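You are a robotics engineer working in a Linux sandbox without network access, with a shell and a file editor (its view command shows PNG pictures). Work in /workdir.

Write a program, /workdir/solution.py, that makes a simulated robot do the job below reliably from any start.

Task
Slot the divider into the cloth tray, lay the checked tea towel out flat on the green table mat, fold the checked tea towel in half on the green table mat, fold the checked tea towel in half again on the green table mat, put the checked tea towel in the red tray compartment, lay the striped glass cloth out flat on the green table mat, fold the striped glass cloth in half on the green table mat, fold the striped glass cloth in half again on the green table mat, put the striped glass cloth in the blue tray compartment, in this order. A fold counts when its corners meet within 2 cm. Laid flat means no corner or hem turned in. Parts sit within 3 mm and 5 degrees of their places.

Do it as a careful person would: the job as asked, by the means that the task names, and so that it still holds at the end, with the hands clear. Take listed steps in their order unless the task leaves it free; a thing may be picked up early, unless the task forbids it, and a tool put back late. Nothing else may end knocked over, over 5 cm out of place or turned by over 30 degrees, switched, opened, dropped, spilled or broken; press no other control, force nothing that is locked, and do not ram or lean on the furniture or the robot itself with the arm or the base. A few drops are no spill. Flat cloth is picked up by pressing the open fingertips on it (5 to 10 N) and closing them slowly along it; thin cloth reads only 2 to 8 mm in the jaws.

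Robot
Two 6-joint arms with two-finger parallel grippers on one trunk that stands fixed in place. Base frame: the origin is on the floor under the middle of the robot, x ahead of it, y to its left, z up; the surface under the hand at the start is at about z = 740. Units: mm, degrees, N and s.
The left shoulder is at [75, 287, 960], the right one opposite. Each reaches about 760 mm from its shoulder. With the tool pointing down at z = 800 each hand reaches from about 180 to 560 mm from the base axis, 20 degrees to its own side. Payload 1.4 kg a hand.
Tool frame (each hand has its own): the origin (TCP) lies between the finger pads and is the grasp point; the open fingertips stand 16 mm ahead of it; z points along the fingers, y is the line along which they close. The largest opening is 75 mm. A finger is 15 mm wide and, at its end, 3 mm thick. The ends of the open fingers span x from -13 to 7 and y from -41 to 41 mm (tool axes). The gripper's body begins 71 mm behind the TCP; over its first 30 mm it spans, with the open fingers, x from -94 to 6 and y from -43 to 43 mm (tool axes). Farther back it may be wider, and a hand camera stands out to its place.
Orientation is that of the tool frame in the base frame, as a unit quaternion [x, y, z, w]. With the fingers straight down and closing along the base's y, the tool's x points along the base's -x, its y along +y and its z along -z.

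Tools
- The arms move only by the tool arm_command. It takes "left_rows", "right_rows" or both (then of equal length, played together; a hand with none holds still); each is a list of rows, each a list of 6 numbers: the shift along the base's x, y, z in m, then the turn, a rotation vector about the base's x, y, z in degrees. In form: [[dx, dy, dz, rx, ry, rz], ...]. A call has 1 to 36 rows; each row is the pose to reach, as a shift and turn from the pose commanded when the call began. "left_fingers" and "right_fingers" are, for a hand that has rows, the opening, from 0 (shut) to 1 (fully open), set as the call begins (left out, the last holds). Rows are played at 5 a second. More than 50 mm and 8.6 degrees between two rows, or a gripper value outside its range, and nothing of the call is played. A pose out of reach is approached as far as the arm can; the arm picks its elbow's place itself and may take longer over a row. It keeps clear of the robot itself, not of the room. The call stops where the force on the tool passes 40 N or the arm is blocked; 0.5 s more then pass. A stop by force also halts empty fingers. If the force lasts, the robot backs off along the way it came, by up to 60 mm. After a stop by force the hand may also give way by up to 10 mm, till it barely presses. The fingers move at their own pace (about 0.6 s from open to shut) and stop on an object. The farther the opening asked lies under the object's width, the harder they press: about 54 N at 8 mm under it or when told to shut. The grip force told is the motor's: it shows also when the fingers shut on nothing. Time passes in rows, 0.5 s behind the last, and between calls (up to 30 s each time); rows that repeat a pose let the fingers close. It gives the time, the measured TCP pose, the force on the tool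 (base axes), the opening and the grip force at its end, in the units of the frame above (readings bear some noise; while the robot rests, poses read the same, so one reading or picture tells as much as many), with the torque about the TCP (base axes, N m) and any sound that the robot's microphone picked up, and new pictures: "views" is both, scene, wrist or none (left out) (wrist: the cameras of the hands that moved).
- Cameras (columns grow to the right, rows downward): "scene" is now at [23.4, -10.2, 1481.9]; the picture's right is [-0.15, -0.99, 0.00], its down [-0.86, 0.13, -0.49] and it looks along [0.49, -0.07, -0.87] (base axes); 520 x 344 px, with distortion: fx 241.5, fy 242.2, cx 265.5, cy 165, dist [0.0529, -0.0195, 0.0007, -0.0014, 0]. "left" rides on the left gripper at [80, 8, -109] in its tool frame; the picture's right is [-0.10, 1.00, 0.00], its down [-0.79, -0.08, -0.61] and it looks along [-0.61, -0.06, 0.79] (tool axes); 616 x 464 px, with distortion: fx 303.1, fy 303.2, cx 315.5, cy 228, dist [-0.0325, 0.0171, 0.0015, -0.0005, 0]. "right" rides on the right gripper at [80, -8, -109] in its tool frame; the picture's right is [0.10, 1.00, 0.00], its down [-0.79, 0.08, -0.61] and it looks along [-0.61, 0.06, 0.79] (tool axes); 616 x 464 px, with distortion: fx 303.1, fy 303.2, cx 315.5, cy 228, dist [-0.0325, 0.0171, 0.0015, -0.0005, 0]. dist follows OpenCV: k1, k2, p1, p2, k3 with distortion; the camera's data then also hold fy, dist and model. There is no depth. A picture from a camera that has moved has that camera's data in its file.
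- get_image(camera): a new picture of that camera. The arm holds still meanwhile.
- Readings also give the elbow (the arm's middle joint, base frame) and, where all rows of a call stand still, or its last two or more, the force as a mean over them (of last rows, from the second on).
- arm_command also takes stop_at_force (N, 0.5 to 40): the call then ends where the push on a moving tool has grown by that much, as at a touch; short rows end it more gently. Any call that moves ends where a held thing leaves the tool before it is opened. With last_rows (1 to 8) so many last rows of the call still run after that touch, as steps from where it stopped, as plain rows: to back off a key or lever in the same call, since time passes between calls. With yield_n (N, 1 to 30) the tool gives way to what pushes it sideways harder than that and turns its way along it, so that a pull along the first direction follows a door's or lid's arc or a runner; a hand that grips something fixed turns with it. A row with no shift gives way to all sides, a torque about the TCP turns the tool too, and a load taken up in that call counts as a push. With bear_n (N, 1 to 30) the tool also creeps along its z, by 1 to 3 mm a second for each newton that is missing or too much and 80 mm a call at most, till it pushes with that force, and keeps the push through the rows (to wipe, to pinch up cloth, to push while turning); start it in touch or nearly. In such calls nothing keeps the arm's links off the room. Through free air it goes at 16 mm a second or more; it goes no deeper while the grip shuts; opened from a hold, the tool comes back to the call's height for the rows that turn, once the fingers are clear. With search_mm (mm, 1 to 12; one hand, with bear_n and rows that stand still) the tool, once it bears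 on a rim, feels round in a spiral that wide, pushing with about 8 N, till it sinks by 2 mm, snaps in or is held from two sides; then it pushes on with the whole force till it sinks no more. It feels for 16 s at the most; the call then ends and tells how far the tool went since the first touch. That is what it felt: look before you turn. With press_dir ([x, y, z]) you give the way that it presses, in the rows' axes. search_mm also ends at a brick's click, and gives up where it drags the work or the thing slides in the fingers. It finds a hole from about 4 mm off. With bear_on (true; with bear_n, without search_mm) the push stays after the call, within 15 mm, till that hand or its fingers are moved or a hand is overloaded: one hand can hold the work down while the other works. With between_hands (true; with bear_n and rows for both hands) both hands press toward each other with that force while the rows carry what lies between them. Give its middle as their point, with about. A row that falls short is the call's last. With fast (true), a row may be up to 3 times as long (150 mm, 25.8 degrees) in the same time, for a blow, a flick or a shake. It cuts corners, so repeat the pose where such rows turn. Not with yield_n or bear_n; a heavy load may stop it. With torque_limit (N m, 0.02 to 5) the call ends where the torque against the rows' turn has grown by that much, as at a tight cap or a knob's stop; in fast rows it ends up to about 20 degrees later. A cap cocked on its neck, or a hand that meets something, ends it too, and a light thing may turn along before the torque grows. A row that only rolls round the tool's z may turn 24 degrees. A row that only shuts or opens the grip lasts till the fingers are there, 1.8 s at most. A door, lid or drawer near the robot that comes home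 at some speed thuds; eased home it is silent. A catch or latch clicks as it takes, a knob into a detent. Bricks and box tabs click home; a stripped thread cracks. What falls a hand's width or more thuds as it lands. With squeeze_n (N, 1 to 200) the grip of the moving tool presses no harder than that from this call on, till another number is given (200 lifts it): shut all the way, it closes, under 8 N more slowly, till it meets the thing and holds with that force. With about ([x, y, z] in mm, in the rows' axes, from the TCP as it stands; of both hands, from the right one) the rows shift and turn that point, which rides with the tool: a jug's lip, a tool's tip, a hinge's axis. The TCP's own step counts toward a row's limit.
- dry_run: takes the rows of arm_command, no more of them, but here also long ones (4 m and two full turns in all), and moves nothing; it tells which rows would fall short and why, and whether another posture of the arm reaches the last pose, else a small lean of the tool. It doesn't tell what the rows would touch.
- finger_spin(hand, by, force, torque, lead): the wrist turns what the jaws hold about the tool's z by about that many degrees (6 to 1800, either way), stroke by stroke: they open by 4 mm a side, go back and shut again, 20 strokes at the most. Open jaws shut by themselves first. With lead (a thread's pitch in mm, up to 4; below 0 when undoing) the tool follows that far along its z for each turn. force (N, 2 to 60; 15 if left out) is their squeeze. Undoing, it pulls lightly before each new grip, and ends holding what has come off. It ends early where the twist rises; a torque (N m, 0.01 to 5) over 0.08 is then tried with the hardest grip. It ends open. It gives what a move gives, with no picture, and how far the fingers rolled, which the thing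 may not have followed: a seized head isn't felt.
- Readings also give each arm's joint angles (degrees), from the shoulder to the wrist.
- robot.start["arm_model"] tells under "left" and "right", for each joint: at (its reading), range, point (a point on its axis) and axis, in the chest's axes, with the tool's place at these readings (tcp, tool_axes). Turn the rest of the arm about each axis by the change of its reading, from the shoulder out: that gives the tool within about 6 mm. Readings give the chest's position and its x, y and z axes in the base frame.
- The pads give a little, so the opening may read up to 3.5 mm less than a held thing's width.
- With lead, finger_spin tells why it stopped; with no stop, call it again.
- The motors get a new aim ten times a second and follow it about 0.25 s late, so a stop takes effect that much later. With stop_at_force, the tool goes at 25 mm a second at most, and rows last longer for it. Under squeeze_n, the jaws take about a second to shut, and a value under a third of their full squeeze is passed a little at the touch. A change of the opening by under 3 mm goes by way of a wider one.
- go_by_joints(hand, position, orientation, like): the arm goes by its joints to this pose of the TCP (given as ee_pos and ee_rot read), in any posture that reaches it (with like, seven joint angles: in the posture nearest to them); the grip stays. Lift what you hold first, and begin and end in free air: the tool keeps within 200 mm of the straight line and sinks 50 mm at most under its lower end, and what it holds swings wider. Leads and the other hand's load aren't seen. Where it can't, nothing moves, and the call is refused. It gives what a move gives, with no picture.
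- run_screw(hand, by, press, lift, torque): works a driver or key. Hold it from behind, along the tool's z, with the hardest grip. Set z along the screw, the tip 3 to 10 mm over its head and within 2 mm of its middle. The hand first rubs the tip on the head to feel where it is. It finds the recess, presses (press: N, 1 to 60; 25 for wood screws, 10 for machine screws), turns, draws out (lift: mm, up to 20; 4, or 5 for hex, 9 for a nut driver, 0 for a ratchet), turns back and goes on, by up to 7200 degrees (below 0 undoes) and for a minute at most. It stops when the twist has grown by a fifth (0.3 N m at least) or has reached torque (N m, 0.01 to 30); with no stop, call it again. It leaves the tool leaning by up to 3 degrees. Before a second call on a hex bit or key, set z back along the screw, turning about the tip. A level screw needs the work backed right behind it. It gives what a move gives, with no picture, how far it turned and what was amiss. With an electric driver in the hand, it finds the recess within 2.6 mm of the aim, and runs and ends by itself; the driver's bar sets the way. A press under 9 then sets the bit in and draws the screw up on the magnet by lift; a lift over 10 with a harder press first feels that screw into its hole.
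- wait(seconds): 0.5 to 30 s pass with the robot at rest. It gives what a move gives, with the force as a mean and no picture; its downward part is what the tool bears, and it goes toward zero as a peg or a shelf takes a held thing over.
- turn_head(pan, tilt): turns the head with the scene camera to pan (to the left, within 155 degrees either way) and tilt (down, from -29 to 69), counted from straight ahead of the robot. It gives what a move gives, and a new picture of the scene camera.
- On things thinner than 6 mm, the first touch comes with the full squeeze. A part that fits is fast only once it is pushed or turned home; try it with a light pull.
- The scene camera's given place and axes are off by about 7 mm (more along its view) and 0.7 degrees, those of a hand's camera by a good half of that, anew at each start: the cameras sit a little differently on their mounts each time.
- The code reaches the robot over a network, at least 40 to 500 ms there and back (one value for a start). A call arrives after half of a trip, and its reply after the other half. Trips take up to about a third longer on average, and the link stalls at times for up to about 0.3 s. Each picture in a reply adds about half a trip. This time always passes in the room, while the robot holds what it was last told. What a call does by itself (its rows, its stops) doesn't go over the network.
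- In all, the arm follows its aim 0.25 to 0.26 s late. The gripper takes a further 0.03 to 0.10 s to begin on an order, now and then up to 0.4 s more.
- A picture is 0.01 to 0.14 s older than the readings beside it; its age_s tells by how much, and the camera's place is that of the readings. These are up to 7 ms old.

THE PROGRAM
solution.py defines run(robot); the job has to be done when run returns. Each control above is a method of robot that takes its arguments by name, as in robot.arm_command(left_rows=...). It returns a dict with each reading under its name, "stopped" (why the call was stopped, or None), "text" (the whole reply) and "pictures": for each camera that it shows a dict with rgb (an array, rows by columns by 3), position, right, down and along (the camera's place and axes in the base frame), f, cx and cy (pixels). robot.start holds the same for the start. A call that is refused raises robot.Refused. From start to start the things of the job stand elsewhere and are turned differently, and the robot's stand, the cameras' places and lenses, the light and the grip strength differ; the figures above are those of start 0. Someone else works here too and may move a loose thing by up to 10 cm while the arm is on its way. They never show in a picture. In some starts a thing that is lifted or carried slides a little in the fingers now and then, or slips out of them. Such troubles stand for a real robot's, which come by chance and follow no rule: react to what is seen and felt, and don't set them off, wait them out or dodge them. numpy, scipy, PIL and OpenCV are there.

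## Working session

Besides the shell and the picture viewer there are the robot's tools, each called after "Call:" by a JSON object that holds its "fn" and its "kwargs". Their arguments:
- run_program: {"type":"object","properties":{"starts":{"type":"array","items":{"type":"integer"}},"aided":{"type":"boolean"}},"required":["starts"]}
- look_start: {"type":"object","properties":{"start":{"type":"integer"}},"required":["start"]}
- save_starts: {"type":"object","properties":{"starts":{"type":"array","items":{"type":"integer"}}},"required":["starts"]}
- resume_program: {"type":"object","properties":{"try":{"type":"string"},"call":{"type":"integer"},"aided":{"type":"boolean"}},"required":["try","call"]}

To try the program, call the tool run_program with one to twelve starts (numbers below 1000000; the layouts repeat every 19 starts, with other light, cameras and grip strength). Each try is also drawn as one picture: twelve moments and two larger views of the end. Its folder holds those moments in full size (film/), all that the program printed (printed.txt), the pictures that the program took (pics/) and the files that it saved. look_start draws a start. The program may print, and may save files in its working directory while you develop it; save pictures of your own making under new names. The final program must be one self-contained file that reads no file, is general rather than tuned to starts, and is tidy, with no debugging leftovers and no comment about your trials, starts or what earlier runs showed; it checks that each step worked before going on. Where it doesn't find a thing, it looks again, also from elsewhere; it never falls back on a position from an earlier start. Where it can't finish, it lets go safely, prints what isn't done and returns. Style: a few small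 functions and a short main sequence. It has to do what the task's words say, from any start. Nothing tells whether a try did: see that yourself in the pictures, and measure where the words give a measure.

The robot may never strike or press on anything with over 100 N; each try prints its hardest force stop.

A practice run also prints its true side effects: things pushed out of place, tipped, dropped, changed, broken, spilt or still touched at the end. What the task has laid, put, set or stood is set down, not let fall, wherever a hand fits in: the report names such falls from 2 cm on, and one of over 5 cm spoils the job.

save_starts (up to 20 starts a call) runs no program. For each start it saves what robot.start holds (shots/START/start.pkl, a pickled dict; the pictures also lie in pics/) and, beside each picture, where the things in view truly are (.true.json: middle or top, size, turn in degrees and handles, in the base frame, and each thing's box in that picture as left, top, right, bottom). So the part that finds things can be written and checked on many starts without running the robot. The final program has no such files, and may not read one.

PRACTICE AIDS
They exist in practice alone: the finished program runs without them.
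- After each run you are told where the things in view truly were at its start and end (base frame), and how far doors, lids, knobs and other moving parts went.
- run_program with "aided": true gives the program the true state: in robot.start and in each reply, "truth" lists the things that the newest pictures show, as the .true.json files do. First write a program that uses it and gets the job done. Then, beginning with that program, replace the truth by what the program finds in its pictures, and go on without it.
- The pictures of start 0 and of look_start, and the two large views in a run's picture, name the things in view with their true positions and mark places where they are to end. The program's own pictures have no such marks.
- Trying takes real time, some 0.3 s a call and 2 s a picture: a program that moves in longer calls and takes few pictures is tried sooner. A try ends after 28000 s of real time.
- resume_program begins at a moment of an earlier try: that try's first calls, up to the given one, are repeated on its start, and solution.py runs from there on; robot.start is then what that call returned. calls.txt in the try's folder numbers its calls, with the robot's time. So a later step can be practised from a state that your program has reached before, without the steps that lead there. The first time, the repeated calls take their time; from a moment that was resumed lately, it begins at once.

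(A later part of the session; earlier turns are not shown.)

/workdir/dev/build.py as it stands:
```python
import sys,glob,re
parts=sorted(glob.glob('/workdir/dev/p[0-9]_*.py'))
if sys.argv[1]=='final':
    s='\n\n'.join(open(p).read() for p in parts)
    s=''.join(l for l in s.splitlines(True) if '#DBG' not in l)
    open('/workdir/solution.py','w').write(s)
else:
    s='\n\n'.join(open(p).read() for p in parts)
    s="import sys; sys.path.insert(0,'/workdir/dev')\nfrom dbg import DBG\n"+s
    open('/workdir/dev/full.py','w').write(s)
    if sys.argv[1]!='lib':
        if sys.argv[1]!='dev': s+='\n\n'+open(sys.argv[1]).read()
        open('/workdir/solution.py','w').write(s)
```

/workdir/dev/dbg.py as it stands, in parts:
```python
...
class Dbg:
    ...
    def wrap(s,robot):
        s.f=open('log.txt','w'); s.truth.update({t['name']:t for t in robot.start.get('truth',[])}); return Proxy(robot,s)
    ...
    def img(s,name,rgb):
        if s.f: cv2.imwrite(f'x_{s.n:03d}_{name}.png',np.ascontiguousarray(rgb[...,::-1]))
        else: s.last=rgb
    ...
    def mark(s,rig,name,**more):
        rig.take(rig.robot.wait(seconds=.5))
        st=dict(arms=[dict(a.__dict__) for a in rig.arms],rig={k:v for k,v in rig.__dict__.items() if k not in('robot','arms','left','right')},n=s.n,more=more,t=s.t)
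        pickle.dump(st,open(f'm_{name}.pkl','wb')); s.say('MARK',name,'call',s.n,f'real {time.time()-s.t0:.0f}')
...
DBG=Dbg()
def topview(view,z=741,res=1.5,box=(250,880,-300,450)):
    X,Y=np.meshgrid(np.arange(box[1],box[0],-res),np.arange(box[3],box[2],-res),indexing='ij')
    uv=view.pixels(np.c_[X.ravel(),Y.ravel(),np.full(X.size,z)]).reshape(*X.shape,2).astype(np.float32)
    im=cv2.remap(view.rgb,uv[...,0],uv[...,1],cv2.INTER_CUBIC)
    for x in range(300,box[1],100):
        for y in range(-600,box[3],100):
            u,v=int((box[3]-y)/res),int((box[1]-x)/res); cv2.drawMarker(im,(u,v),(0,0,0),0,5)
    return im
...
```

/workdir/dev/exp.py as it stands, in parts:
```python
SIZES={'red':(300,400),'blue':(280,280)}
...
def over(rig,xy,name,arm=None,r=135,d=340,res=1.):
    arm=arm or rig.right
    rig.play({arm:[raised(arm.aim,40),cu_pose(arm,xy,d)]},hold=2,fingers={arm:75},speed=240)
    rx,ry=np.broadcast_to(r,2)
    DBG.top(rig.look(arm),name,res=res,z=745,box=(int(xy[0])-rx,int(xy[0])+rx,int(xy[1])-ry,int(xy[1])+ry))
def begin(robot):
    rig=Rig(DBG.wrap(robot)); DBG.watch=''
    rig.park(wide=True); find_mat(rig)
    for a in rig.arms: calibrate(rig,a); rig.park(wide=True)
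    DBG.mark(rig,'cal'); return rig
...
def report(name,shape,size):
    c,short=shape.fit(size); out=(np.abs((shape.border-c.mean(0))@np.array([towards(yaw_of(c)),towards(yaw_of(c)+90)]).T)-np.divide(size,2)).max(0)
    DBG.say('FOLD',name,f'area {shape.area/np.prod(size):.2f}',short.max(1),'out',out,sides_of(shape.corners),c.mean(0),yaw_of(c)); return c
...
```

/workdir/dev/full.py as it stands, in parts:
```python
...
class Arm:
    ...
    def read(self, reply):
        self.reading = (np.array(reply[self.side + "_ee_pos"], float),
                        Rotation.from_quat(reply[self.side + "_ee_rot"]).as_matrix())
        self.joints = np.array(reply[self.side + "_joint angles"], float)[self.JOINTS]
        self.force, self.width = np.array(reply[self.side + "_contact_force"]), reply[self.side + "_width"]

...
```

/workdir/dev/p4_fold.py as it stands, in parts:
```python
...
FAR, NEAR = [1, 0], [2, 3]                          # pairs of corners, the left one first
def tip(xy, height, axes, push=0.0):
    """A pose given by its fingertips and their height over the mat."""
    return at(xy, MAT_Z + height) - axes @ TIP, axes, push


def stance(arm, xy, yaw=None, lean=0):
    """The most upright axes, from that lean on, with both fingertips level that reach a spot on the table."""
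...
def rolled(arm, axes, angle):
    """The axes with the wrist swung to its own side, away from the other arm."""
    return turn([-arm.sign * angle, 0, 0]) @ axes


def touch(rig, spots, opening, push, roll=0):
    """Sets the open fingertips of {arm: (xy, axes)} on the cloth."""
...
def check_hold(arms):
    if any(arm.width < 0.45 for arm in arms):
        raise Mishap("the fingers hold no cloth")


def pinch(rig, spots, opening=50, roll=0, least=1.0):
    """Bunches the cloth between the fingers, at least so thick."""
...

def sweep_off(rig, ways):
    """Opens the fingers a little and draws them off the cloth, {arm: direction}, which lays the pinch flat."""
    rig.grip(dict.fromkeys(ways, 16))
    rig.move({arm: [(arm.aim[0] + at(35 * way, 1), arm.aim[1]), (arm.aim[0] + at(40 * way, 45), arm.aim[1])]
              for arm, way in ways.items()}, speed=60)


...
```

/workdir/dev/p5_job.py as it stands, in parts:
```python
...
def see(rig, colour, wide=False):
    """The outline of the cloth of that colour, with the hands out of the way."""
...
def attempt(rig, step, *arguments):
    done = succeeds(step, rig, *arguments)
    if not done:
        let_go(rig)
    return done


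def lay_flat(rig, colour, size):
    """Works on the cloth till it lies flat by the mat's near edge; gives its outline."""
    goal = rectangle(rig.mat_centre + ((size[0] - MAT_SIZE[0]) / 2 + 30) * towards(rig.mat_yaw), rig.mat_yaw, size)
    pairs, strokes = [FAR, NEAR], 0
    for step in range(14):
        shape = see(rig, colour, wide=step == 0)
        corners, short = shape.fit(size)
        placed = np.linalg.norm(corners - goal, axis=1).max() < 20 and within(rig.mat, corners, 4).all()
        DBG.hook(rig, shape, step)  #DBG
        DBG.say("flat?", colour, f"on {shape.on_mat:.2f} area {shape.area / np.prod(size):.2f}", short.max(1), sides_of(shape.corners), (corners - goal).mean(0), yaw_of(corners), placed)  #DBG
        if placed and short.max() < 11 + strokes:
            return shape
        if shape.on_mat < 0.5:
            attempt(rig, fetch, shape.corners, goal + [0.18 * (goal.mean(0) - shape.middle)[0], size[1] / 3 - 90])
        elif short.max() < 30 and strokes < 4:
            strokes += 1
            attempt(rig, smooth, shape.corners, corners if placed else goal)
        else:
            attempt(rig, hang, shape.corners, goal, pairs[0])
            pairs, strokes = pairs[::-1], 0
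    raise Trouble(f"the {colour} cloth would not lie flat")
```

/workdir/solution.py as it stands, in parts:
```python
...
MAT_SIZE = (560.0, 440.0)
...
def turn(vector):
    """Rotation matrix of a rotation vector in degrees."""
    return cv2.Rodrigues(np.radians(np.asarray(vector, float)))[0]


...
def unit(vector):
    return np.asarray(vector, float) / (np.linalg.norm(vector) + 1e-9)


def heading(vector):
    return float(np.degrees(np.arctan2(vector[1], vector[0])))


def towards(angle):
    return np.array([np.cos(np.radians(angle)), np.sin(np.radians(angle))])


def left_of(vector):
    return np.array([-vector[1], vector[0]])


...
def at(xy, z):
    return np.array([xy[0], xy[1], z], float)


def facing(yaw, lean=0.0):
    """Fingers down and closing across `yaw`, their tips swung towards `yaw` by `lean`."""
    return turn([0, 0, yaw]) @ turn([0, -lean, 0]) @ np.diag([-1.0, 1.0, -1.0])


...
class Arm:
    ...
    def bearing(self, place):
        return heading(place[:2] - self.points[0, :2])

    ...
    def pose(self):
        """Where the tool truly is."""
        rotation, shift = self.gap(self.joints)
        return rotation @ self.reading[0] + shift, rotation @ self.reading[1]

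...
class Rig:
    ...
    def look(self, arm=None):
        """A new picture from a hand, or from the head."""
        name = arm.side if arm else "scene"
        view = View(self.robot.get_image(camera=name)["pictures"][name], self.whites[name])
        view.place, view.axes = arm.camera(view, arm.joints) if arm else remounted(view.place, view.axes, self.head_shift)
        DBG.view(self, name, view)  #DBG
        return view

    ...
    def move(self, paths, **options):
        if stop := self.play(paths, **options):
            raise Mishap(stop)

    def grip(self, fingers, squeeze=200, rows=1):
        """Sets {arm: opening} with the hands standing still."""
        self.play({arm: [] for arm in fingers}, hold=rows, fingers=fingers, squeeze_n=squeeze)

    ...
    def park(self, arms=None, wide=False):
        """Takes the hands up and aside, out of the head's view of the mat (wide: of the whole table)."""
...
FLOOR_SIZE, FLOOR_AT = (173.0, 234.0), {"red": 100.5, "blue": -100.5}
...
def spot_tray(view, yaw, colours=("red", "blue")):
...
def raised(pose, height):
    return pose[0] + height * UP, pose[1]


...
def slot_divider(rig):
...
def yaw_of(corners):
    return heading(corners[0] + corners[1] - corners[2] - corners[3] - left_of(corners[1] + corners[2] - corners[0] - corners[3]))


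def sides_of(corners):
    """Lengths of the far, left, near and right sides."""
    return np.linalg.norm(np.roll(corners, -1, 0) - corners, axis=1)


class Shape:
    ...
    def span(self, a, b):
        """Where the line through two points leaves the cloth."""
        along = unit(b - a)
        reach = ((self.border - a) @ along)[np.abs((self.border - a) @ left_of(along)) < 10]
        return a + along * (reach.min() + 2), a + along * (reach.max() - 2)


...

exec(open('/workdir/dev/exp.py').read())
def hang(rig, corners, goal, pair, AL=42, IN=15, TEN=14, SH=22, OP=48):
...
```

Call:
{"fn": "resume_program", "kwargs": {"try": "040_start134", "call": 86}}

```text
start 134: the program ran to its end; ended at 200 s after 33 calls; force stops 0; side effects: none; picture: runs/046_start134/film.png
truly, at the start (base frame, mm): cloth tray middle [502.0, -422.0, 760.0], turned -91.0 degrees; tray divider middle [465.0, -266.0, 766.0], turned -3.0 degrees; checked tea towel middle [607.0, 301.0, 754.0]; green table mat top [575.0, -30.0, 741.0], turned -90.0 degrees; red tray compartment top [600.0, -423.0, 746.0], turned -91.0 degrees; striped glass cloth middle [398.0, 305.0, 750.0]; blue tray compartment top [404.0, -420.0, 746.0], turned -91.0 degrees; lemon curd jar middle [385.0, -660.0, 766.0], turned -90.0 degrees; plum jam jar middle [375.0, -755.0, 766.0], turned -90.0 degrees; shortbread box middle [505.0, -660.0, 756.0], turned 3.0 degrees; fudge box middle [490.0, -750.0, 755.0], turned -4.0 degrees
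truly, at the end (base frame, mm): cloth tray middle [502.0, -422.0, 760.0], turned -91.0 degrees; tray divider middle [502.0, -422.0, 772.0], turned -91.0 degrees; checked tea towel middle [480.0, -35.0, 743.0]; green table mat top [575.0, -30.0, 741.0], turned -90.0 degrees; red tray compartment top [600.0, -423.0, 746.0], turned -91.0 degrees; striped glass cloth middle [398.0, 303.0, 750.0]; blue tray compartment top [404.0, -420.0, 746.0], turned -91.0 degrees; lemon curd jar middle [385.0, -660.0, 766.0], turned -90.0 degrees; shortbread box middle [505.0, -660.0, 756.0], turned 3.0 degrees; plum jam jar middle [375.0, -755.0, 766.0], turned -90.0 degrees
```

```bash
cd /workdir; grep -hE 'FOLD|MISH|CRASH' runs/04[456]*/log.txt; python3 dev/rows.py 044-046 '_top|_b0' 0.75
```

```text
[519 167s] FOLD flat area 0.96 [14.6 23.1 23.1 12.5] out [6.5 6. ] [364.7 279.8 395.8 305.9] [480.3 -34.7] -1.49
[533 203s] FOLD flat area 0.95 [23.2 31.1 19.9 23.2] out [12.8  3.3] [344.3 289.9 397.8 312.3] [484.7  -9.6] 1.85
[519 167s] FOLD flat area 0.93 [33.5 29.5 29.2 33.5] out [6.2 1. ] [351.7 262.8 393.8 303.5] [486.2 -22.1] -4.45
[533 201s] FOLD flat area 0.90 [70.5 26.  22.9 70.5] out [0.7 9.1] [334.1 249.3 400.8 286.3] [490.4 -27.9] -5.85
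[519 167s] FOLD flat area 0.99 [ 9.5 18.3 17.   9.6] out [8.  7.7] [396.8 282.2 395.5 303.4] [486. -29.] -3.7
[533 200s] FOLD flat area 1.01 [9.4 5.3 8.9 9.4] out [10.1  7. ] [396.5 308.7 396.1 302.3] [484.9 -32.5] -1.11
(1983, 900)
```

View /workdir/v.png

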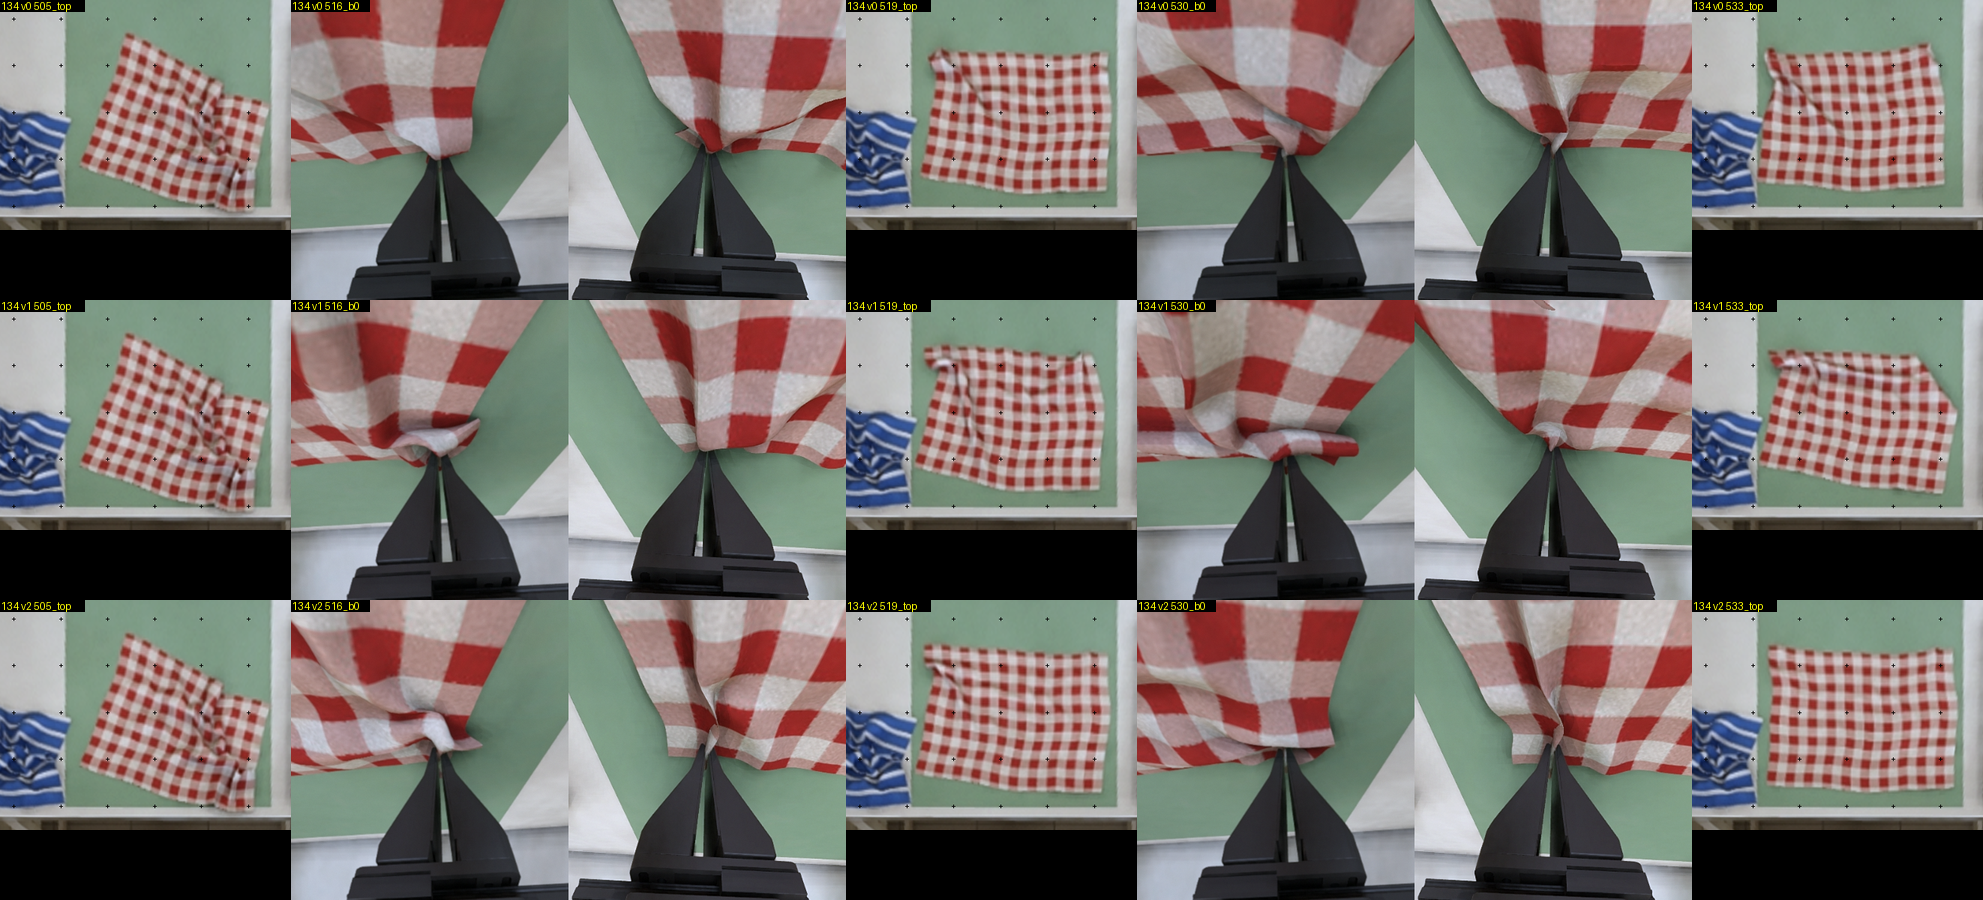

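```bash
cd /workdir; grep -hE '^\[(12[0-9]|13[0-7]) ' runs/040_start132/log.txt | cut -c1-170 | sed 's/  */ /g'; echo; grep -hE '^\[(18[3-9]|19[0-4]) ' runs/040_start130/log.txt | cut -c1-170 | sed 's/  */ /g'; echo; python3 - <<'EOF'
import glob,re,collections
W=collections.defaultdict(list)
for f in sorted(glob.glob('/workdir/runs/040*/log.txt')):
    L=open(f).read().split('\n'); L=[l for l in L if '   . ' in l]
    for a,b in zip(L,L[1:]):
        if 'pinch.grip' in a and 'pinch.grip' not in b:
            W[b.split('. ')[1].split()[0]].append((re.findall(r' w([\d.]+)',a),re.findall(r' w([\d.]+)',b)))
for k,v in W.items(): print(k,' '.join('/'.join(a)+'>'+'/'.join(b) for a,b in v))
EOF
```

```text
[120 214s] . touch |r [597.7 -22. 781.1] e[-2.3 -1.5 -2.3] Fz1 w44.3 t-0.2 
[121 215s] . touch |r [601. -20.4 770.7] e[0.9 0.1 4.3] Fz1 w44.3 t0.2 
[122 217s] . touch |r [594. -22.8 756.6] e[-5.1 -2.1 -3.8] Fz7 w43.9 t-0.4 
[123 222s] . pinch.grip |r [593.8 -21.4 756.7] e[-5.4 -0.7 -3.7] Fz7 w5.3 t-0.3 
[124 222s] . pinch.grip |r [593.8 -21.4 756.7] e[-5.4 -0.7 -3.7] Fz7 w5.3 t-0.3 
[125 224s] . fold1 |r [600.6 -29.9 761.8] e[ 0.5 -0.7 -2.1] Fz2 w2.4 t28.3 
[126 229s] . touch |l [339.1 -32.4 785.3] e[-0.3 1. 1.8] Fz2 w44.2 t-0.4 
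[127 230s] . touch |l [340.6 -32.7 768.7] e[1.3 0.6 2.2] Fz-0 w44.2 t-0.3 
[128 232s] . touch |l [334.6 -29.2 760.4] e[-3.5 4.8 -0. ] Fz8 w44.5 t0.8 
[129 238s] . pinch.grip |l [335.8 -33.4 759.7] e[-2.3 0.5 -0.8] Fz7 w0.1 t-0.1 
[130 239s] . pinch.grip |l [335.8 -33.4 759.7] e[-2.3 0.6 -0.8] Fz8 w0.1 t-0.1 
[131 241s] . pinch.grip |l [336. -25.4 760.6] e[-2.1 8.6 0.2] Fz8 w44.2 t2.0 
[132 242s] . touch |l [339.1 -31.3 785.3] e[-0.3 2. 1.9] Fz1 w44.3 t-0.2 
[133 244s] . touch |l [341. -33.2 769.5] e[1.7 0.1 3. ] Fz-0 w44.3 t-0.5 
[134 246s] . touch |l [333.5 -28.1 759.2] e[-4.2 5.4 -1.3] Fz10 w44.5 t0.9 
[135 252s] . pinch.grip |l [334.7 -33.6 758.9] e[-3.1 -0.1 -1.6] Fz10 w0.1 t0.2 
[136 253s] . pinch.grip |l [334.7 -33.6 758.9] e[-3.1 -0.1 -1.6] Fz9 w0.1 t0.2 
[137 255s] . pinch.grip |l [333.6 -21.8 759.7] e[-4.1 11.7 -0.8] Fz10 w44.2 t2.6 
[137 255s] MISHAP fold1 the fingers catch too little cloth

[183 357s] . touch |l [638.3 93.9 786.2] e[-0.1 2.5 2.8] Fz1 w39.5 t-0.0 |r [ 571.4 -113.6 785.2] e[-1. -2.6 1.9] Fz0 w40.0 t2.6 
[184 358s] . touch |l [640.1 92.7 770.7] e[1.6 1.2 4.4] Fz-1 w39.5 t0.0 |r [ 572.3 -111.3 768.1] e[-0.1 -0.4 1.9] Fz-0 w40.0 t2.6 
[185 360s] . touch |l [632. 94.4 755.9] e[-4.8 4.2 -4.5] Fz7 w39.8 t-0.1 |r [ 567.5 -113.1 757.6] e[-5. -2.5 -2.7] Fz6 w40.0 t1.7 
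[186 365s] . pinch.grip |l [631.4 88.1 756.3] e[-5.3 -2. -4. ] Fz7 w2.7 t-0.8 |r [ 570.1 -106.7 756.8] e[-2.5 3.9 -3.4] Fz6 w0.1 t3.2 
[187 366s] . pinch.grip |l [631.4 88.1 756.3] e[-5.3 -2. -4. ] Fz6 w2.0 t-0.8 |r [ 570.1 -106.7 756.8] e[-2.5 3.9 -3.4] Fz6 w0.1 t3.2 
[188 367s] . pinch.grip |r [574.6 -94.2 758.9] e[ 2.1 16.4 -1.3] Fz5 w39.9 t5.5 
[189 369s] . touch |r [ 573.8 -111.2 784.2] e[ 1.4 -0.3 1. ] Fz0 w40.2 t2.9 
[190 370s] . touch |r [ 573.7 -110.7 768.3] e[1.3 0.2 2.1] Fz1 w40.2 t2.7 
[191 372s] . touch |r [ 567.3 -112.8 756.1] e[-3.9 -1.6 -4.1] Fz8 w39.9 t-0.8 
[192 379s] . pinch.grip |r [ 568.4 -111.3 756.1] e[-2.8 -0.2 -4.1] Fz9 w0.2 t-0.5 
[193 379s] . pinch.grip |r [ 568.4 -111.3 756.1] e[-2.8 -0.2 -4.1] Fz9 w0.2 t-0.5 
[194 381s] . pinch.grip |r [ 562.6 -123.9 756.8] e[ -8.6 -12.7 -3.4] Fz10 w39.9 t-2.4 
[194 381s] MISHAP hang the fingers catch too little cloth

fetch 2.3>2.3 2.8>2.8 1.9>1.9 2.8>2.8 2.5>2.5 2.4>2.3 6.9>6.3 2.4>2.4 2.7>2.5 2.3>2.3 2.5>2.4 2.8>2.7
hang 2.1/2.2>2.1/2.2 1.9/1.8>1.9/1.8 1.9/2.9>1.9/2.9 1.9/2.8>1.9/2.8 2.0/2.0>2.0/2.0 1.5/2.0>1.5/2.0 1.9/1.8>1.9/1.8 1.1/1.8>1.0/1.8 2.5/1.7>2.5/1.7 2.4/2.7>2.4/2.5 5.8>1.9/1.7 2.2/4.9>2.1/4.9 2.5/3.7>2.5/3.7 2.0/3.5>2.0/3.5 1.9/7.1>1.9/4.7 2.1/1.6>2.0/1.6 2.1/1.7>2.1/1.7 1.7/2.0>1.7/2.0 2.1/2.1>2.1/2.1
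fold1 2.2>2.2 2.2>2.2/2.2 1.9>1.9 2.0>1.9/2.0 2.1>2.1 2.0>2.1/2.0 2.0>2.1 2.1>2.1/2.1 2.2>2.2 2.2>2.2/2.2 5.3>2.4 2.3>2.3 2.3>2.3/2.3 2.1>2.1 2.3>2.1/2.3 1.9>1.9 2.3>1.9/1.8
fold2 4.2/3.1>4.3/3.1 3.6/3.3>3.4/3.2 3.6/2.6>3.6/2.6 3.6/2.7>3.7/2.7 3.4/3.0>3.5/2.7 3.5/2.7>3.1/2.7 3.6/4.3>3.6/4.3 4.9/3.9>5.1/3.9
put 7.6>2.9 6.6>3.8 3.4>3.3 4.9>3.6 7.5>3.2 4.4>3.5 5.8>3.1 8.1>3.2
touch 39.9>40.2 39.8>39.8 44.2>44.3 72.4>72.0 48.1>48.2 39.6>39.9
let_go.grip 39.9>40.1/39.9 44.2>40.0/40.2 72.0>40.0/39.8 47.7>40.1/40.1 39.9>39.8/40.0
```

```bash
cd /workdir; cp -r dev dev_bak3; python3 - <<'EOF'
s=open('dev/p4_fold.py').read()
head=s[:s.index('def sweep_off')]
new='''def sweep_off(rig, arms, way):
    """Eases the fingers open and draws them off a fold, upwards and along `way`."""
    poses = {arm: arm.aim for arm in arms}
    for ahead, height, opening, speed in ((6, 0, 18, 30), (36, 22, 18, 60), (42, 60, 45, 100)):
        rig.move({arm: [(place + at(ahead * way, height), axes)] for arm, (place, axes) in poses.items()},
                 speed=speed, hold=int(height == 0), fingers=dict.fromkeys(arms, opening))


def unpinch(rig, spots, opening, ways):
    """Presses the pinches of {arm: (xy, axes)} down and opens them out along their ways."""
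    rig.move({arm: [tip(xy, 1, axes, 5)] for arm, (xy, axes) in spots.items()}, speed=50, hold=1)
    rig.move({arm: [tip(xy + ways[arm], 1, axes, 5)] for arm, (xy, axes) in spots.items()},
             speed=120, hold=3, fingers=dict.fromkeys(spots, opening), squeeze_n=200)


def inset(corners, k, depth):
    return corners[k] + depth * (unit(corners[(k + 1) % 4] - corners[k]) + unit(corners[k - 1] - corners[k]))


def fetch(rig, corners, goal):
    """Draws the cloth towards the goal by its leading corner, along its diagonal at the last."""
    k = ((goal - goal.mean(0)) @ (goal.mean(0) - corners.mean(0))).argmax()
    start, end = inset(corners, k, 34), inset(goal, k, 32)
    bend = np.array([start[0], end[1] + np.clip(start[1] - end[1], *np.multiply([-0.8, 0.8], abs(end[0] - start[0])))])
    way = np.vstack([np.linspace(start, bend, 5), np.linspace(bend, end, 7)[1:]])
    arm = rig.left if np.linalg.norm(start - rig.right.points[0, :2]) > 590 else rig.right
    way = [xy for xy in way if np.linalg.norm(xy - arm.points[0, :2]) < 620] or [start]
    axes, outward = stance(arm, start), unit(goal[k] - goal.mean(0))
    pinch(rig, {arm: (start, axes)}, 44)
    rig.move({arm: [tip(start, 20, axes)] + [tip(xy, 30, axes) for xy in way]
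              + [tip(way[-1] + 15 * outward, 45, axes), tip(way[-1] + 10 * outward, 25, axes), tip(way[-1], 6, axes)]}, speed=150)
    unpinch(rig, {arm: (way[-1], axes)}, 48, {arm: 12 * outward})


def stroke(rig, ways, push=4):
    """Slides the cloth under the fingertips, {arm: (from, to)}."""
    axes = {arm: stance(arm, max(way, key=lambda xy: np.linalg.norm(xy - arm.points[0, :2])), arm.bearing(way[0]))
            for arm, way in ways.items()}
    touch(rig, {arm: (way[0], axes[arm]) for arm, way in ways.items()}, 8, push)
    rig.move({arm: [tip(way[1], 0, axes[arm], push)] for arm, way in ways.items()}, speed=70, hold=1)
    rig.move({arm: [raised(arm.pose, 40)] for arm in ways}, speed=100)


def smooth(rig, corners, goal):
    """Strokes the two corners that are the most amiss to their places, and a little outwards."""
    amiss = goal - corners
    need = np.linalg.norm(amiss, axis=1) + (amiss * (goal - goal.mean(0))).sum(1) / 250
    pair = max((NEAR, FAR, [1, 3], [2, 0]), key=lambda pair: need[pair].sum())
    stroke(rig, {arm: (inset(corners, k, 12), inset(goal, k, 11) + unit(amiss[k]) * min(4, np.linalg.norm(amiss[k]) / 2)
                       + 7 * unit(goal[k] - goal[other])) for arm, k, other in zip(rig.arms, pair, pair[::-1])})


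def hang(rig, corners, goal, pair):
    """Lifts the cloth clear by two neighbouring corners and trails it down flat; by the far ones, in over the table's edge."""
    ahead, depth = unit(goal[0] - goal[3]), np.linalg.norm(goal[0] - goal[3]) - 20
    way, spots, ends = ahead if pair == FAR else -ahead, {}, {}
    for arm, k, other in zip(rig.arms, pair, pair[::-1]):
        along = unit(corners[other] - corners[k])
        inward = left_of(along) * np.sign(left_of(along) @ (corners.mean(0) - corners[k]))
        spots[arm] = (xy := corners[k] + 38 * along + 24 * inward), stance(arm, xy, wrap(heading(inward), 180), 12)
        ends[arm] = goal[k] - 51 * arm.sign * left_of(ahead) - 20 * way

    def carry(*steps, **options):
        rig.move({arm: [tip(xy - back * way, height, facing(heading(ahead), lean)) for back, height, lean in steps]
                  for arm, xy in ends.items()}, **options)
        check_hold(ends)

    pinch(rig, spots, 40)
    rig.move({arm: [raised(arm.aim, 60)] for arm in ends}, speed=100)
    if pair == FAR:
        carry((0.6 * depth, depth + 40, 20), speed=170)
        carry((depth + 80, depth + 50, 12), (depth + 80, depth - 65, 12), (0.4 * depth, 50, 45), (50, 25, 45), (8, 10, 45), speed=150)
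    else:
        carry((0.5 * depth, depth + 40, 12), speed=170)
        carry((depth + 30, depth + 30, 12), (depth, depth - 15, 12), (0.4 * depth, 50, 12), (50, 25, 0), (8, 10, 0), speed=150)
    axes = facing(heading(ahead), 45 if pair == FAR else 0)
    unpinch(rig, {arm: (xy, axes) for arm, xy in ends.items()}, 48, {arm: 22 * arm.sign * left_of(ahead) + 4 * way for arm in ends})


def fold_sideways(rig, shape, size):
    """Lifts the cloth by the ends of its middle line, which runs away from the robot, and lays it down doubled."""
    left, right, corners = rig.left, rig.right, shape.corners
    near, far = shape.span(corners[2:].mean(0), corners[:2].mean(0))
    along, lay = unit(far - near), -left_of(unit(far - near))
    near, far = near + 26 * along + 2 * lay, far - 24 * along + 7 * lay      # the upper half needs more, for its bulge
    spots = {right: (far, stance(right, far, heading(along), 30)), left: (near, stance(left, near, heading(along), 24))}
    drop = size[1] / 2 - 14

    def carry(*steps, **options):
        rig.move({arm: [tip(xy + (ahead - drop / 2) * lay - arm.sign * spread * along, height, rolled(arm, axes, rolls[arm is right]))
                        for ahead, height, spread, *rolls in steps] for arm, (xy, axes) in spots.items()}, **options)
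        check_hold(spots)

    pinch(rig, {right: spots[right]}, 44)
    rig.move({right: [tip(far, 5, spots[right][1]), tip(far, 8, rolled(right, spots[right][1], 30))]})
    pinch(rig, {left: spots[left]}, 44, roll=10)
    carry((drop / 2, 25, 0, 15, 25), (drop / 2, 50, 2, 15, 25), (drop / 2, drop + 22, 2, 15, 25), (-18, drop + 22, 2, 15, 25),
          speed=100, hold=3)
    carry((12, drop - 10, 2, 15, 25), (0.78 * drop, 0.25 * drop, 2, 10, 30), (drop + 2, 12, 2, 3, 40), (drop + 12, 8, 0, 0, 40),
          speed=80, hold=1)
    sweep_off(rig, spots, lay)


def fold_crossways(rig, shape, size):
    """Lifts the doubled cloth by the ends of its middle line, hands facing each other, and trails it down towards the robot."""
    ends = shape.span(shape.corners[1:3].mean(0), shape.corners[[0, 3]].mean(0))
    along, lay = unit(ends[1] - ends[0]), -left_of(unit(ends[1] - ends[0]))
    depth, lean = (24, 24) if size[1] > 180 else (18, 38)
    spots = {arm: (xy := end + arm.sign * depth * along, stance(arm, xy, heading(arm.sign * along), lean))
             for arm, end in zip(rig.arms, ends)}
    drop, last = size[0] / 2 - 36, np.mean(ends, 0)[0] - (rig.mat_centre[0] - MAT_SIZE[0] / 2 + 75)
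    first = last - drop - 15

    def carry(*steps, **options):
        rig.move({arm: [tip(xy + ahead * lay - arm.sign * spread * along, height, turn(tilt * at(left_of(lay), 0)) @ axes)
                        for ahead, height, spread, tilt in steps] for arm, (xy, axes) in spots.items()}, **options)
        check_hold(spots)

    pinch(rig, spots, 72, least=2.5)
    DBG.wtops(rig, "w_pinch", np.mean(ends, 0))  #DBG
    carry((0, 25, 0, 0), (0, 50, 4, 0), (0, drop + 25, 4, 10), (first - 110, drop + 25, 4, 30), speed=100, hold=2)
    carry((first - 110, drop + 5, 4, 30), (first, drop - 20, 4, 30), (first + 0.4 * drop, 0.6 * drop, 4, 38),
          (first + 0.8 * drop, 0.28 * drop, 4, 45), (last - 8, 12, 4, 45), (last, 9, 0, 45), speed=70, hold=1)
    sweep_off(rig, spots, lay)


def slide(rig, corners, middle, yaw):
    """Slides the folded cloth over the mat under the right hand's spread fingertips."""
    arm, start = rig.right, corners.mean(0)
    axes = stance(arm, max(start, middle, key=lambda xy: np.linalg.norm(xy - arm.points[0, :2])), yaw)
    touch(rig, {arm: (start, turn([0, 0, yaw_of(corners) - yaw]) @ axes)}, 70, 4)
    rig.move({arm: [tip(middle + 6 * unit(middle - start), 2, axes, 4)]}, speed=70, hold=1)
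    rig.move({arm: [raised(arm.pose, 50)]}, speed=100)


def draw_in(rig, corners, place, yaw):
    """Takes the folded cloth by the middle of its right edge and draws it over the tray's wall to its place."""
    arm, edge, way = rig.right, corners[[0, 3]].mean(0), towards(yaw - 90)
    outward = towards(yaw_of(corners) - 90)
    end = place + way * (np.linalg.norm(edge - corners.mean(0)) - 35)
    axes = stance(arm, end, yaw)
    first = turn(5 * at(left_of(outward), 0)) @ stance(arm, edge, yaw_of(corners), round(np.degrees(np.arccos(-axes[2, 2]))))
    touch(rig, {arm: (edge - 16 * outward, first)}, 48, 7)
    DBG.shot(rig, arm)  #DBG
    for opening in (40, 32, 24, 16, 8):                 # the finger on the cloth stays put, so the layers do not roll
        rig.move({arm: [tip(edge - (40 - opening / 2) * outward, 2, first, 7)]}, hold=1, fingers={arm: opening}, squeeze_n=200)
    rig.grip({arm: 0}, squeeze=50)
    DBG.shot(rig, arm)  #DBG
    start = edge - 38 * outward
    rig.move({arm: [tip(start, 20, first), tip(start + 45 * outward, 85, axes), tip(end - 130 * way, 85, axes)]}, speed=90)
    check_hold([arm])
    rig.move({arm: [tip(end - 30 * way, 60, axes), tip(end, 30, axes), tip(end, 14, axes)]}, speed=90, hold=1)
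    rig.grip({arm: 22})
    rig.move({arm: [tip(end + 20 * way, 16, axes), tip(end + 22 * way, 75, axes)]}, speed=60)
'''
open('dev/p4_fold.py','w').write(head+new)
s=open('dev/p5_job.py').read()
s=s.replace("if placed and short.max() < 11 + strokes:","if placed and max(short.max(), (np.tile(size[::-1], 2) - sides_of(shape.corners)).max()) < 9 + strokes:")
s=s.replace("elif short.max() < 30 and strokes < 4:","elif short.max() < 30 and strokes < 5:")
open('dev/p5_job.py','w').write(s)
s=open('dev/dbg.py').read()
s+='''
def wtops(s,rig,name,c,rx=190,ry=150,res=1.):
    ims=[]
    for a in rig.arms:
        v=rig.look(a); im=topview(v,z=743,res=res,box=(int(c[0])-rx,int(c[0])+rx,int(c[1])-ry,int(c[1])+ry))
        for b in rig.arms:
            p=b.pose[0]+b.pose[1]@np.array([7,0,16.]); cv2.drawMarker(im,(int((int(c[1])+ry-p[1])/res),int((int(c[0])+rx-p[0])/res)),(255,255,0),1,9)
        ims.append(im)
    s.img(name,np.hstack(ims))
Dbg.wtops=wtops
'''
open('dev/dbg.py','w').write(s)
EOF
cat > dev/e21.py <<'EOF'
exec(open('/workdir/dev/exp.py').read())
@guarded
def run(robot):
    rig=begin(robot); L,R=rig.arms
    slot_divider(rig)
    for n,colour in enumerate(('red','blue')):
        size=SIZES[colour]
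        shape=lay_flat(rig,colour,size); DBG.mark(rig,'flat'+colour)
        if not attempt(rig,fold_sideways,shape,size): return
        size=size[0],size[1]/2
        shape=see(rig,colour); q=report('half',shape,size); over(rig,q.mean(0),'half',L,(175,135),420,1.3)
        rig.park(); DBG.mark(rig,'half'+colour)
        if not attempt(rig,fold_crossways,shape,size): return
        size=size[0]/2,size[1]
        shape=see(rig,colour); q=report('quarter',shape,size); over(rig,q.mean(0),'quarter')
        rig.park(wide=True); DBG.mark(rig,'quarter'+colour); tray=spot_tray(rig.look(),0,('red','blue')[n:])
        place=(tray[0]+tray[1][:,0]*FLOOR_AT[colour])[:2]; yaw=heading(tray[1][:,0]); ready=place+towards(yaw+90)*290
        if abs((q.mean(0)-ready)@towards(yaw))>25:
            attempt(rig,slide,q,ready,yaw); shape=see(rig,colour); q=report('slid',shape,size); over(rig,q.mean(0),'slid')
        attempt(rig,draw_in,shape.corners,place,yaw); over(rig,place,'put')
    rig.park(wide=True)
EOF
python3 dev/build.py dev/e21.py; python3 -c "import ast;ast.parse(open('solution.py').read())"; python3 -m pyflakes solution.py 2>&1 | head
```

```text
python3.13: No module named pyflakes
```

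Call:
{"fn": "run_program", "kwargs": {"starts": [135,136,137,138,139,140]}}

```text
start 135: the program ran to its end; ended at 793 s after 376 calls; force stops 0; side effects: none; picture: runs/047_start135/film.png
truly, at the start (base frame, mm): cloth tray middle [505.0, -430.0, 760.0], turned -90.0 degrees; tray divider middle [456.0, -264.0, 766.0], turned 2.0 degrees; checked tea towel middle [607.0, 301.0, 754.0]; green table mat top [575.0, -30.0, 741.0], turned -90.0 degrees; red tray compartment top [603.0, -430.0, 746.0], turned -90.0 degrees; striped glass cloth middle [398.0, 305.0, 750.0]; blue tray compartment top [407.0, -430.0, 746.0], turned -90.0 degrees
truly, at the end (base frame, mm): cloth tray middle [505.0, -430.0, 760.0], turned -90.0 degrees; tray divider middle [506.0, -429.0, 772.0], turned -90.0 degrees; checked tea towel middle [593.0, -428.0, 753.0]; green table mat top [575.0, -30.0, 741.0], turned -90.0 degrees; red tray compartment top [603.0, -430.0, 746.0], turned -90.0 degrees; striped glass cloth middle [505.0, -36.0, 746.0]; blue tray compartment top [407.0, -430.0, 746.0], turned -90.0 degrees; lemon curd jar middle [385.0, -660.0, 766.0], turned -90.0 degrees; shortbread box middle [505.0, -660.0, 756.0], turned 3.0 degrees; plum jam jar middle [375.0, -755.0, 766.0], turned -90.0 degrees
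truly, parts that move: brown carton left top flap turns from 90 (shut) to 0 (open) degrees: 0 at the start, 0 to 0 on the way, 0 at the end; brown carton left wall turns from 90 (shut) to 0 (open) degrees: 2 at the start, 2 to 2 on the way, 2 at the end
hang: a spot on the cloth is out of reach
hang: the fingers catch too little cloth
hang: out of reach
hang: a spot on the cloth is out of reach
hang: the fingers catch too little cloth
hang: a spot on the cloth is out of reach
hang: the fingers catch too little cloth
hang: a spot on the cloth is out of reach
hang: out of reach
hang: a spot on the cloth is out of reach
hang: out of reach
hang: a spot on the cloth is out of reach
hang: out of reach
hang: a spot on the cloth is out of reach
hang: out of reach
hang: a spot on the cloth is out of reach

start 136: the program ran to its end; ended at 682 s after 288 calls; force stops 0; side effects: none; picture: runs/047_start136/film.png
truly, at the start (base frame, mm): cloth tray middle [505.0, -430.0, 760.0], turned -90.0 degrees; tray divider middle [501.0, -266.0, 766.0], turned -2.0 degrees; checked tea towel middle [607.0, 301.0, 754.0]; green table mat top [575.0, -30.0, 741.0], turned -90.0 degrees; red tray compartment top [603.0, -430.0, 746.0], turned -90.0 degrees; striped glass cloth middle [397.0, 305.0, 750.0]; blue tray compartment top [407.0, -430.0, 746.0], turned -90.0 degrees; lemon curd jar middle [385.0, -660.0, 766.0], turned -90.0 degrees; plum jam jar middle [375.0, -755.0, 766.0], turned -90.0 degrees; shortbread box middle [505.0, -660.0, 756.0], turned 3.0 degrees; fudge box middle [490.0, -750.0, 755.0], turned -4.0 degrees; brown carton left bottom flap middle [400.0, -905.0, 748.0], turned to 0.0 degrees (shut 90.0, open 0.0)
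truly, at the end (base frame, mm): cloth tray middle [505.0, -430.0, 760.0], turned -90.0 degrees; tray divider middle [505.0, -429.0, 772.0], turned -90.0 degrees; checked tea towel middle [605.0, -422.0, 752.0]; green table mat top [575.0, -30.0, 741.0], turned -90.0 degrees; red tray compartment top [603.0, -430.0, 746.0], turned -90.0 degrees; striped glass cloth middle [406.0, -433.0, 752.0]; blue tray compartment top [407.0, -430.0, 746.0], turned -90.0 degrees; lemon curd jar middle [385.0, -660.0, 766.0], turned -90.0 degrees; plum jam jar middle [375.0, -755.0, 766.0], turned -90.0 degrees; shortbread box middle [505.0, -660.0, 756.0], turned 3.0 degrees; fudge box middle [490.0, -750.0, 755.0], turned -4.0 degrees
truly, parts that move: brown carton left bottom flap turns from 90 (shut) to 0 (open) degrees: 0 at the start, 0 to 0 on the way, 0 at the end; brown carton left top flap turns from 90 (shut) to 0 (open) degrees: 0 at the start, 0 to 0 on the way, 0 at the end; brown carton left wall turns from 90 (shut) to 0 (open) degrees: 2 at the start, 2 to 2 on the way, 2 at the end

start 137: the program ran to its end; ended at 558 s after 265 calls; force stops 0; side effects: none; picture: runs/047_start137/film.png
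truly, at the start (base frame, mm): cloth tray middle [499.0, -427.0, 760.0], turned -89.0 degrees; tray divider middle [570.0, -261.0, 766.0], turned -1.0 degrees; checked tea towel middle [607.0, 301.0, 754.0]; green table mat top [575.0, -30.0, 741.0], turned -90.0 degrees; red tray compartment top [597.0, -425.0, 746.0], turned -89.0 degrees; striped glass cloth middle [398.0, 305.0, 750.0]; blue tray compartment top [401.0, -428.0, 746.0], turned -89.0 degrees; lemon curd jar middle [385.0, -660.0, 766.0], turned -90.0 degrees; plum jam jar middle [375.0, -755.0, 766.0], turned -90.0 degrees; shortbread box middle [505.0, -660.0, 756.0], turned 3.0 degrees; fudge box middle [490.0, -750.0, 755.0], turned -4.0 degrees
truly, at the end (base frame, mm): cloth tray middle [499.0, -427.0, 760.0], turned -89.0 degrees; tray divider middle [499.0, -426.0, 772.0], turned -89.0 degrees; checked tea towel middle [599.0, -419.0, 752.0]; green table mat top [575.0, -30.0, 741.0], turned -90.0 degrees; red tray compartment top [597.0, -425.0, 746.0], turned -89.0 degrees; striped glass cloth middle [392.0, -430.0, 753.0]; blue tray compartment top [401.0, -428.0, 746.0], turned -89.0 degrees; lemon curd jar middle [385.0, -660.0, 766.0], turned -90.0 degrees; plum jam jar middle [375.0, -755.0, 766.0], turned -90.0 degrees; shortbread box middle [505.0, -660.0, 756.0], turned 3.0 degrees; fudge box middle [490.0, -750.0, 755.0], turned -4.0 degrees
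truly, parts that move: brown carton left top flap turns from 90 (shut) to 0 (open) degrees: 0 at the start, 0 to 0 on the way, 0 at the end; brown carton left wall turns from 90 (shut) to 0 (open) degrees: 2 at the start, 2 to 2 on the way, 2 at the end

start 138: the program ran to its end; ended at 854 s after 396 calls; force stops 0; side effects: striped cloth is still touched; picture: runs/047_start138/film.png
truly, at the start (base frame, mm): cloth tray middle [537.0, -426.0, 760.0], turned -89.0 degrees; tray divider middle [466.0, -266.0, 766.0], turned -1.0 degrees; checked tea towel middle [607.0, 301.0, 754.0]; green table mat top [575.0, -30.0, 741.0], turned -90.0 degrees; red tray compartment top [635.0, -424.0, 746.0], turned -89.0 degrees; striped glass cloth middle [397.0, 305.0, 750.0]; blue tray compartment top [439.0, -428.0, 746.0], turned -89.0 degrees; lemon curd jar middle [385.0, -660.0, 766.0], turned -90.0 degrees; plum jam jar middle [375.0, -755.0, 766.0], turned -90.0 degrees; shortbread box middle [505.0, -660.0, 756.0], turned 3.0 degrees; fudge box middle [490.0, -750.0, 755.0], turned -4.0 degrees
truly, at the end (base frame, mm): cloth tray middle [537.0, -426.0, 760.0], turned -89.0 degrees; checked tea towel middle [643.0, -415.0, 752.0]; green table mat top [575.0, -30.0, 741.0], turned -90.0 degrees; striped glass cloth middle [476.0, -49.0, 746.0]
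truly, parts that move: brown carton left top flap turns from 90 (shut) to 0 (open) degrees: 0 at the start, 0 to 0 on the way, 0 at the end; brown carton left wall turns from 90 (shut) to 0 (open) degrees: 2 at the start, 2 to 2 on the way, 2 at the end

start 139: the program ran to its end; ended at 544 s after 258 calls; force stops 0; side effects: none; picture: runs/047_start139/film.png
truly, at the start (base frame, mm): cloth tray middle [505.0, -422.0, 760.0], turned -91.0 degrees; tray divider middle [475.0, -267.0, 766.0], turned 0.0 degrees; checked tea towel middle [607.0, 301.0, 754.0]; green table mat top [575.0, -30.0, 741.0], turned -90.0 degrees; red tray compartment top [603.0, -424.0, 746.0], turned -91.0 degrees; striped glass cloth middle [398.0, 305.0, 750.0]; blue tray compartment top [407.0, -419.0, 746.0], turned -91.0 degrees
truly, at the end (base frame, mm): cloth tray middle [505.0, -422.0, 760.0], turned -91.0 degrees; tray divider middle [505.0, -421.0, 772.0], turned -92.0 degrees; checked tea towel middle [605.0, -420.0, 752.0]; green table mat top [575.0, -30.0, 741.0], turned -90.0 degrees; red tray compartment top [603.0, -424.0, 746.0], turned -91.0 degrees; striped glass cloth middle [399.0, -407.0, 753.0]; blue tray compartment top [407.0, -419.0, 746.0], turned -91.0 degrees; lemon curd jar middle [385.0, -660.0, 766.0], turned -90.0 degrees; plum jam jar middle [375.0, -755.0, 766.0], turned -90.0 degrees; shortbread box middle [505.0, -660.0, 756.0], turned 3.0 degrees; fudge box middle [490.0, -750.0, 755.0], turned -4.0 degrees
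truly, parts that move: brown carton left top flap turns from 90 (shut) to 0 (open) degrees: 0 at the start, 0 to 0 on the way, 0 at the end; brown carton left wall turns from 90 (shut) to 0 (open) degrees: 2 at the start, 2 to 2 on the way, 2 at the end; brown carton left bottom flap turns from 90 (shut) to 0 (open) degrees: 0 at the start, 0 to 0 on the way, 0 at the end

start 140: the program ran to its end; ended at 570 s after 289 calls; force stops 0; side effects: none; picture: runs/047_start140/film.png
truly, at the start (base frame, mm): cloth tray middle [523.0, -424.0, 760.0], turned -89.0 degrees; tray divider middle [465.0, -271.0, 766.0], turned 2.0 degrees; checked tea towel middle [607.0, 301.0, 754.0]; green table mat top [575.0, -30.0, 741.0], turned -90.0 degrees; red tray compartment top [621.0, -423.0, 746.0], turned -89.0 degrees; striped glass cloth middle [397.0, 305.0, 750.0]; blue tray compartment top [425.0, -425.0, 746.0], turned -89.0 degrees; lemon curd jar middle [385.0, -660.0, 766.0], turned -90.0 degrees; plum jam jar middle [375.0, -755.0, 766.0], turned -90.0 degrees; shortbread box middle [505.0, -660.0, 756.0], turned 3.0 degrees
truly, at the end (base frame, mm): cloth tray middle [523.0, -424.0, 760.0], turned -89.0 degrees; tray divider middle [522.0, -424.0, 772.0], turned -90.0 degrees; checked tea towel middle [623.0, -421.0, 752.0]; green table mat top [575.0, -30.0, 741.0], turned -90.0 degrees; red tray compartment top [621.0, -423.0, 746.0], turned -89.0 degrees; striped glass cloth middle [436.0, -416.0, 753.0]; blue tray compartment top [425.0, -425.0, 746.0], turned -89.0 degrees; lemon curd jar middle [385.0, -660.0, 766.0], turned -90.0 degrees; plum jam jar middle [375.0, -755.0, 766.0], turned -90.0 degrees; shortbread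 box middle [505.0, -660.0, 756.0], turned 3.0 degrees; fudge box middle [490.0, -750.0, 755.0], turned -4.0 degrees
truly, parts that move: brown carton left top flap turns from 90 (shut) to 0 (open) degrees: 0 at the start, 0 to 0 on the way, 0 at the end; brown carton front top flap turns from 90 (shut) to 0 (open) degrees: 0 at the start, 0 to 0 on the way, 0 at the end
```

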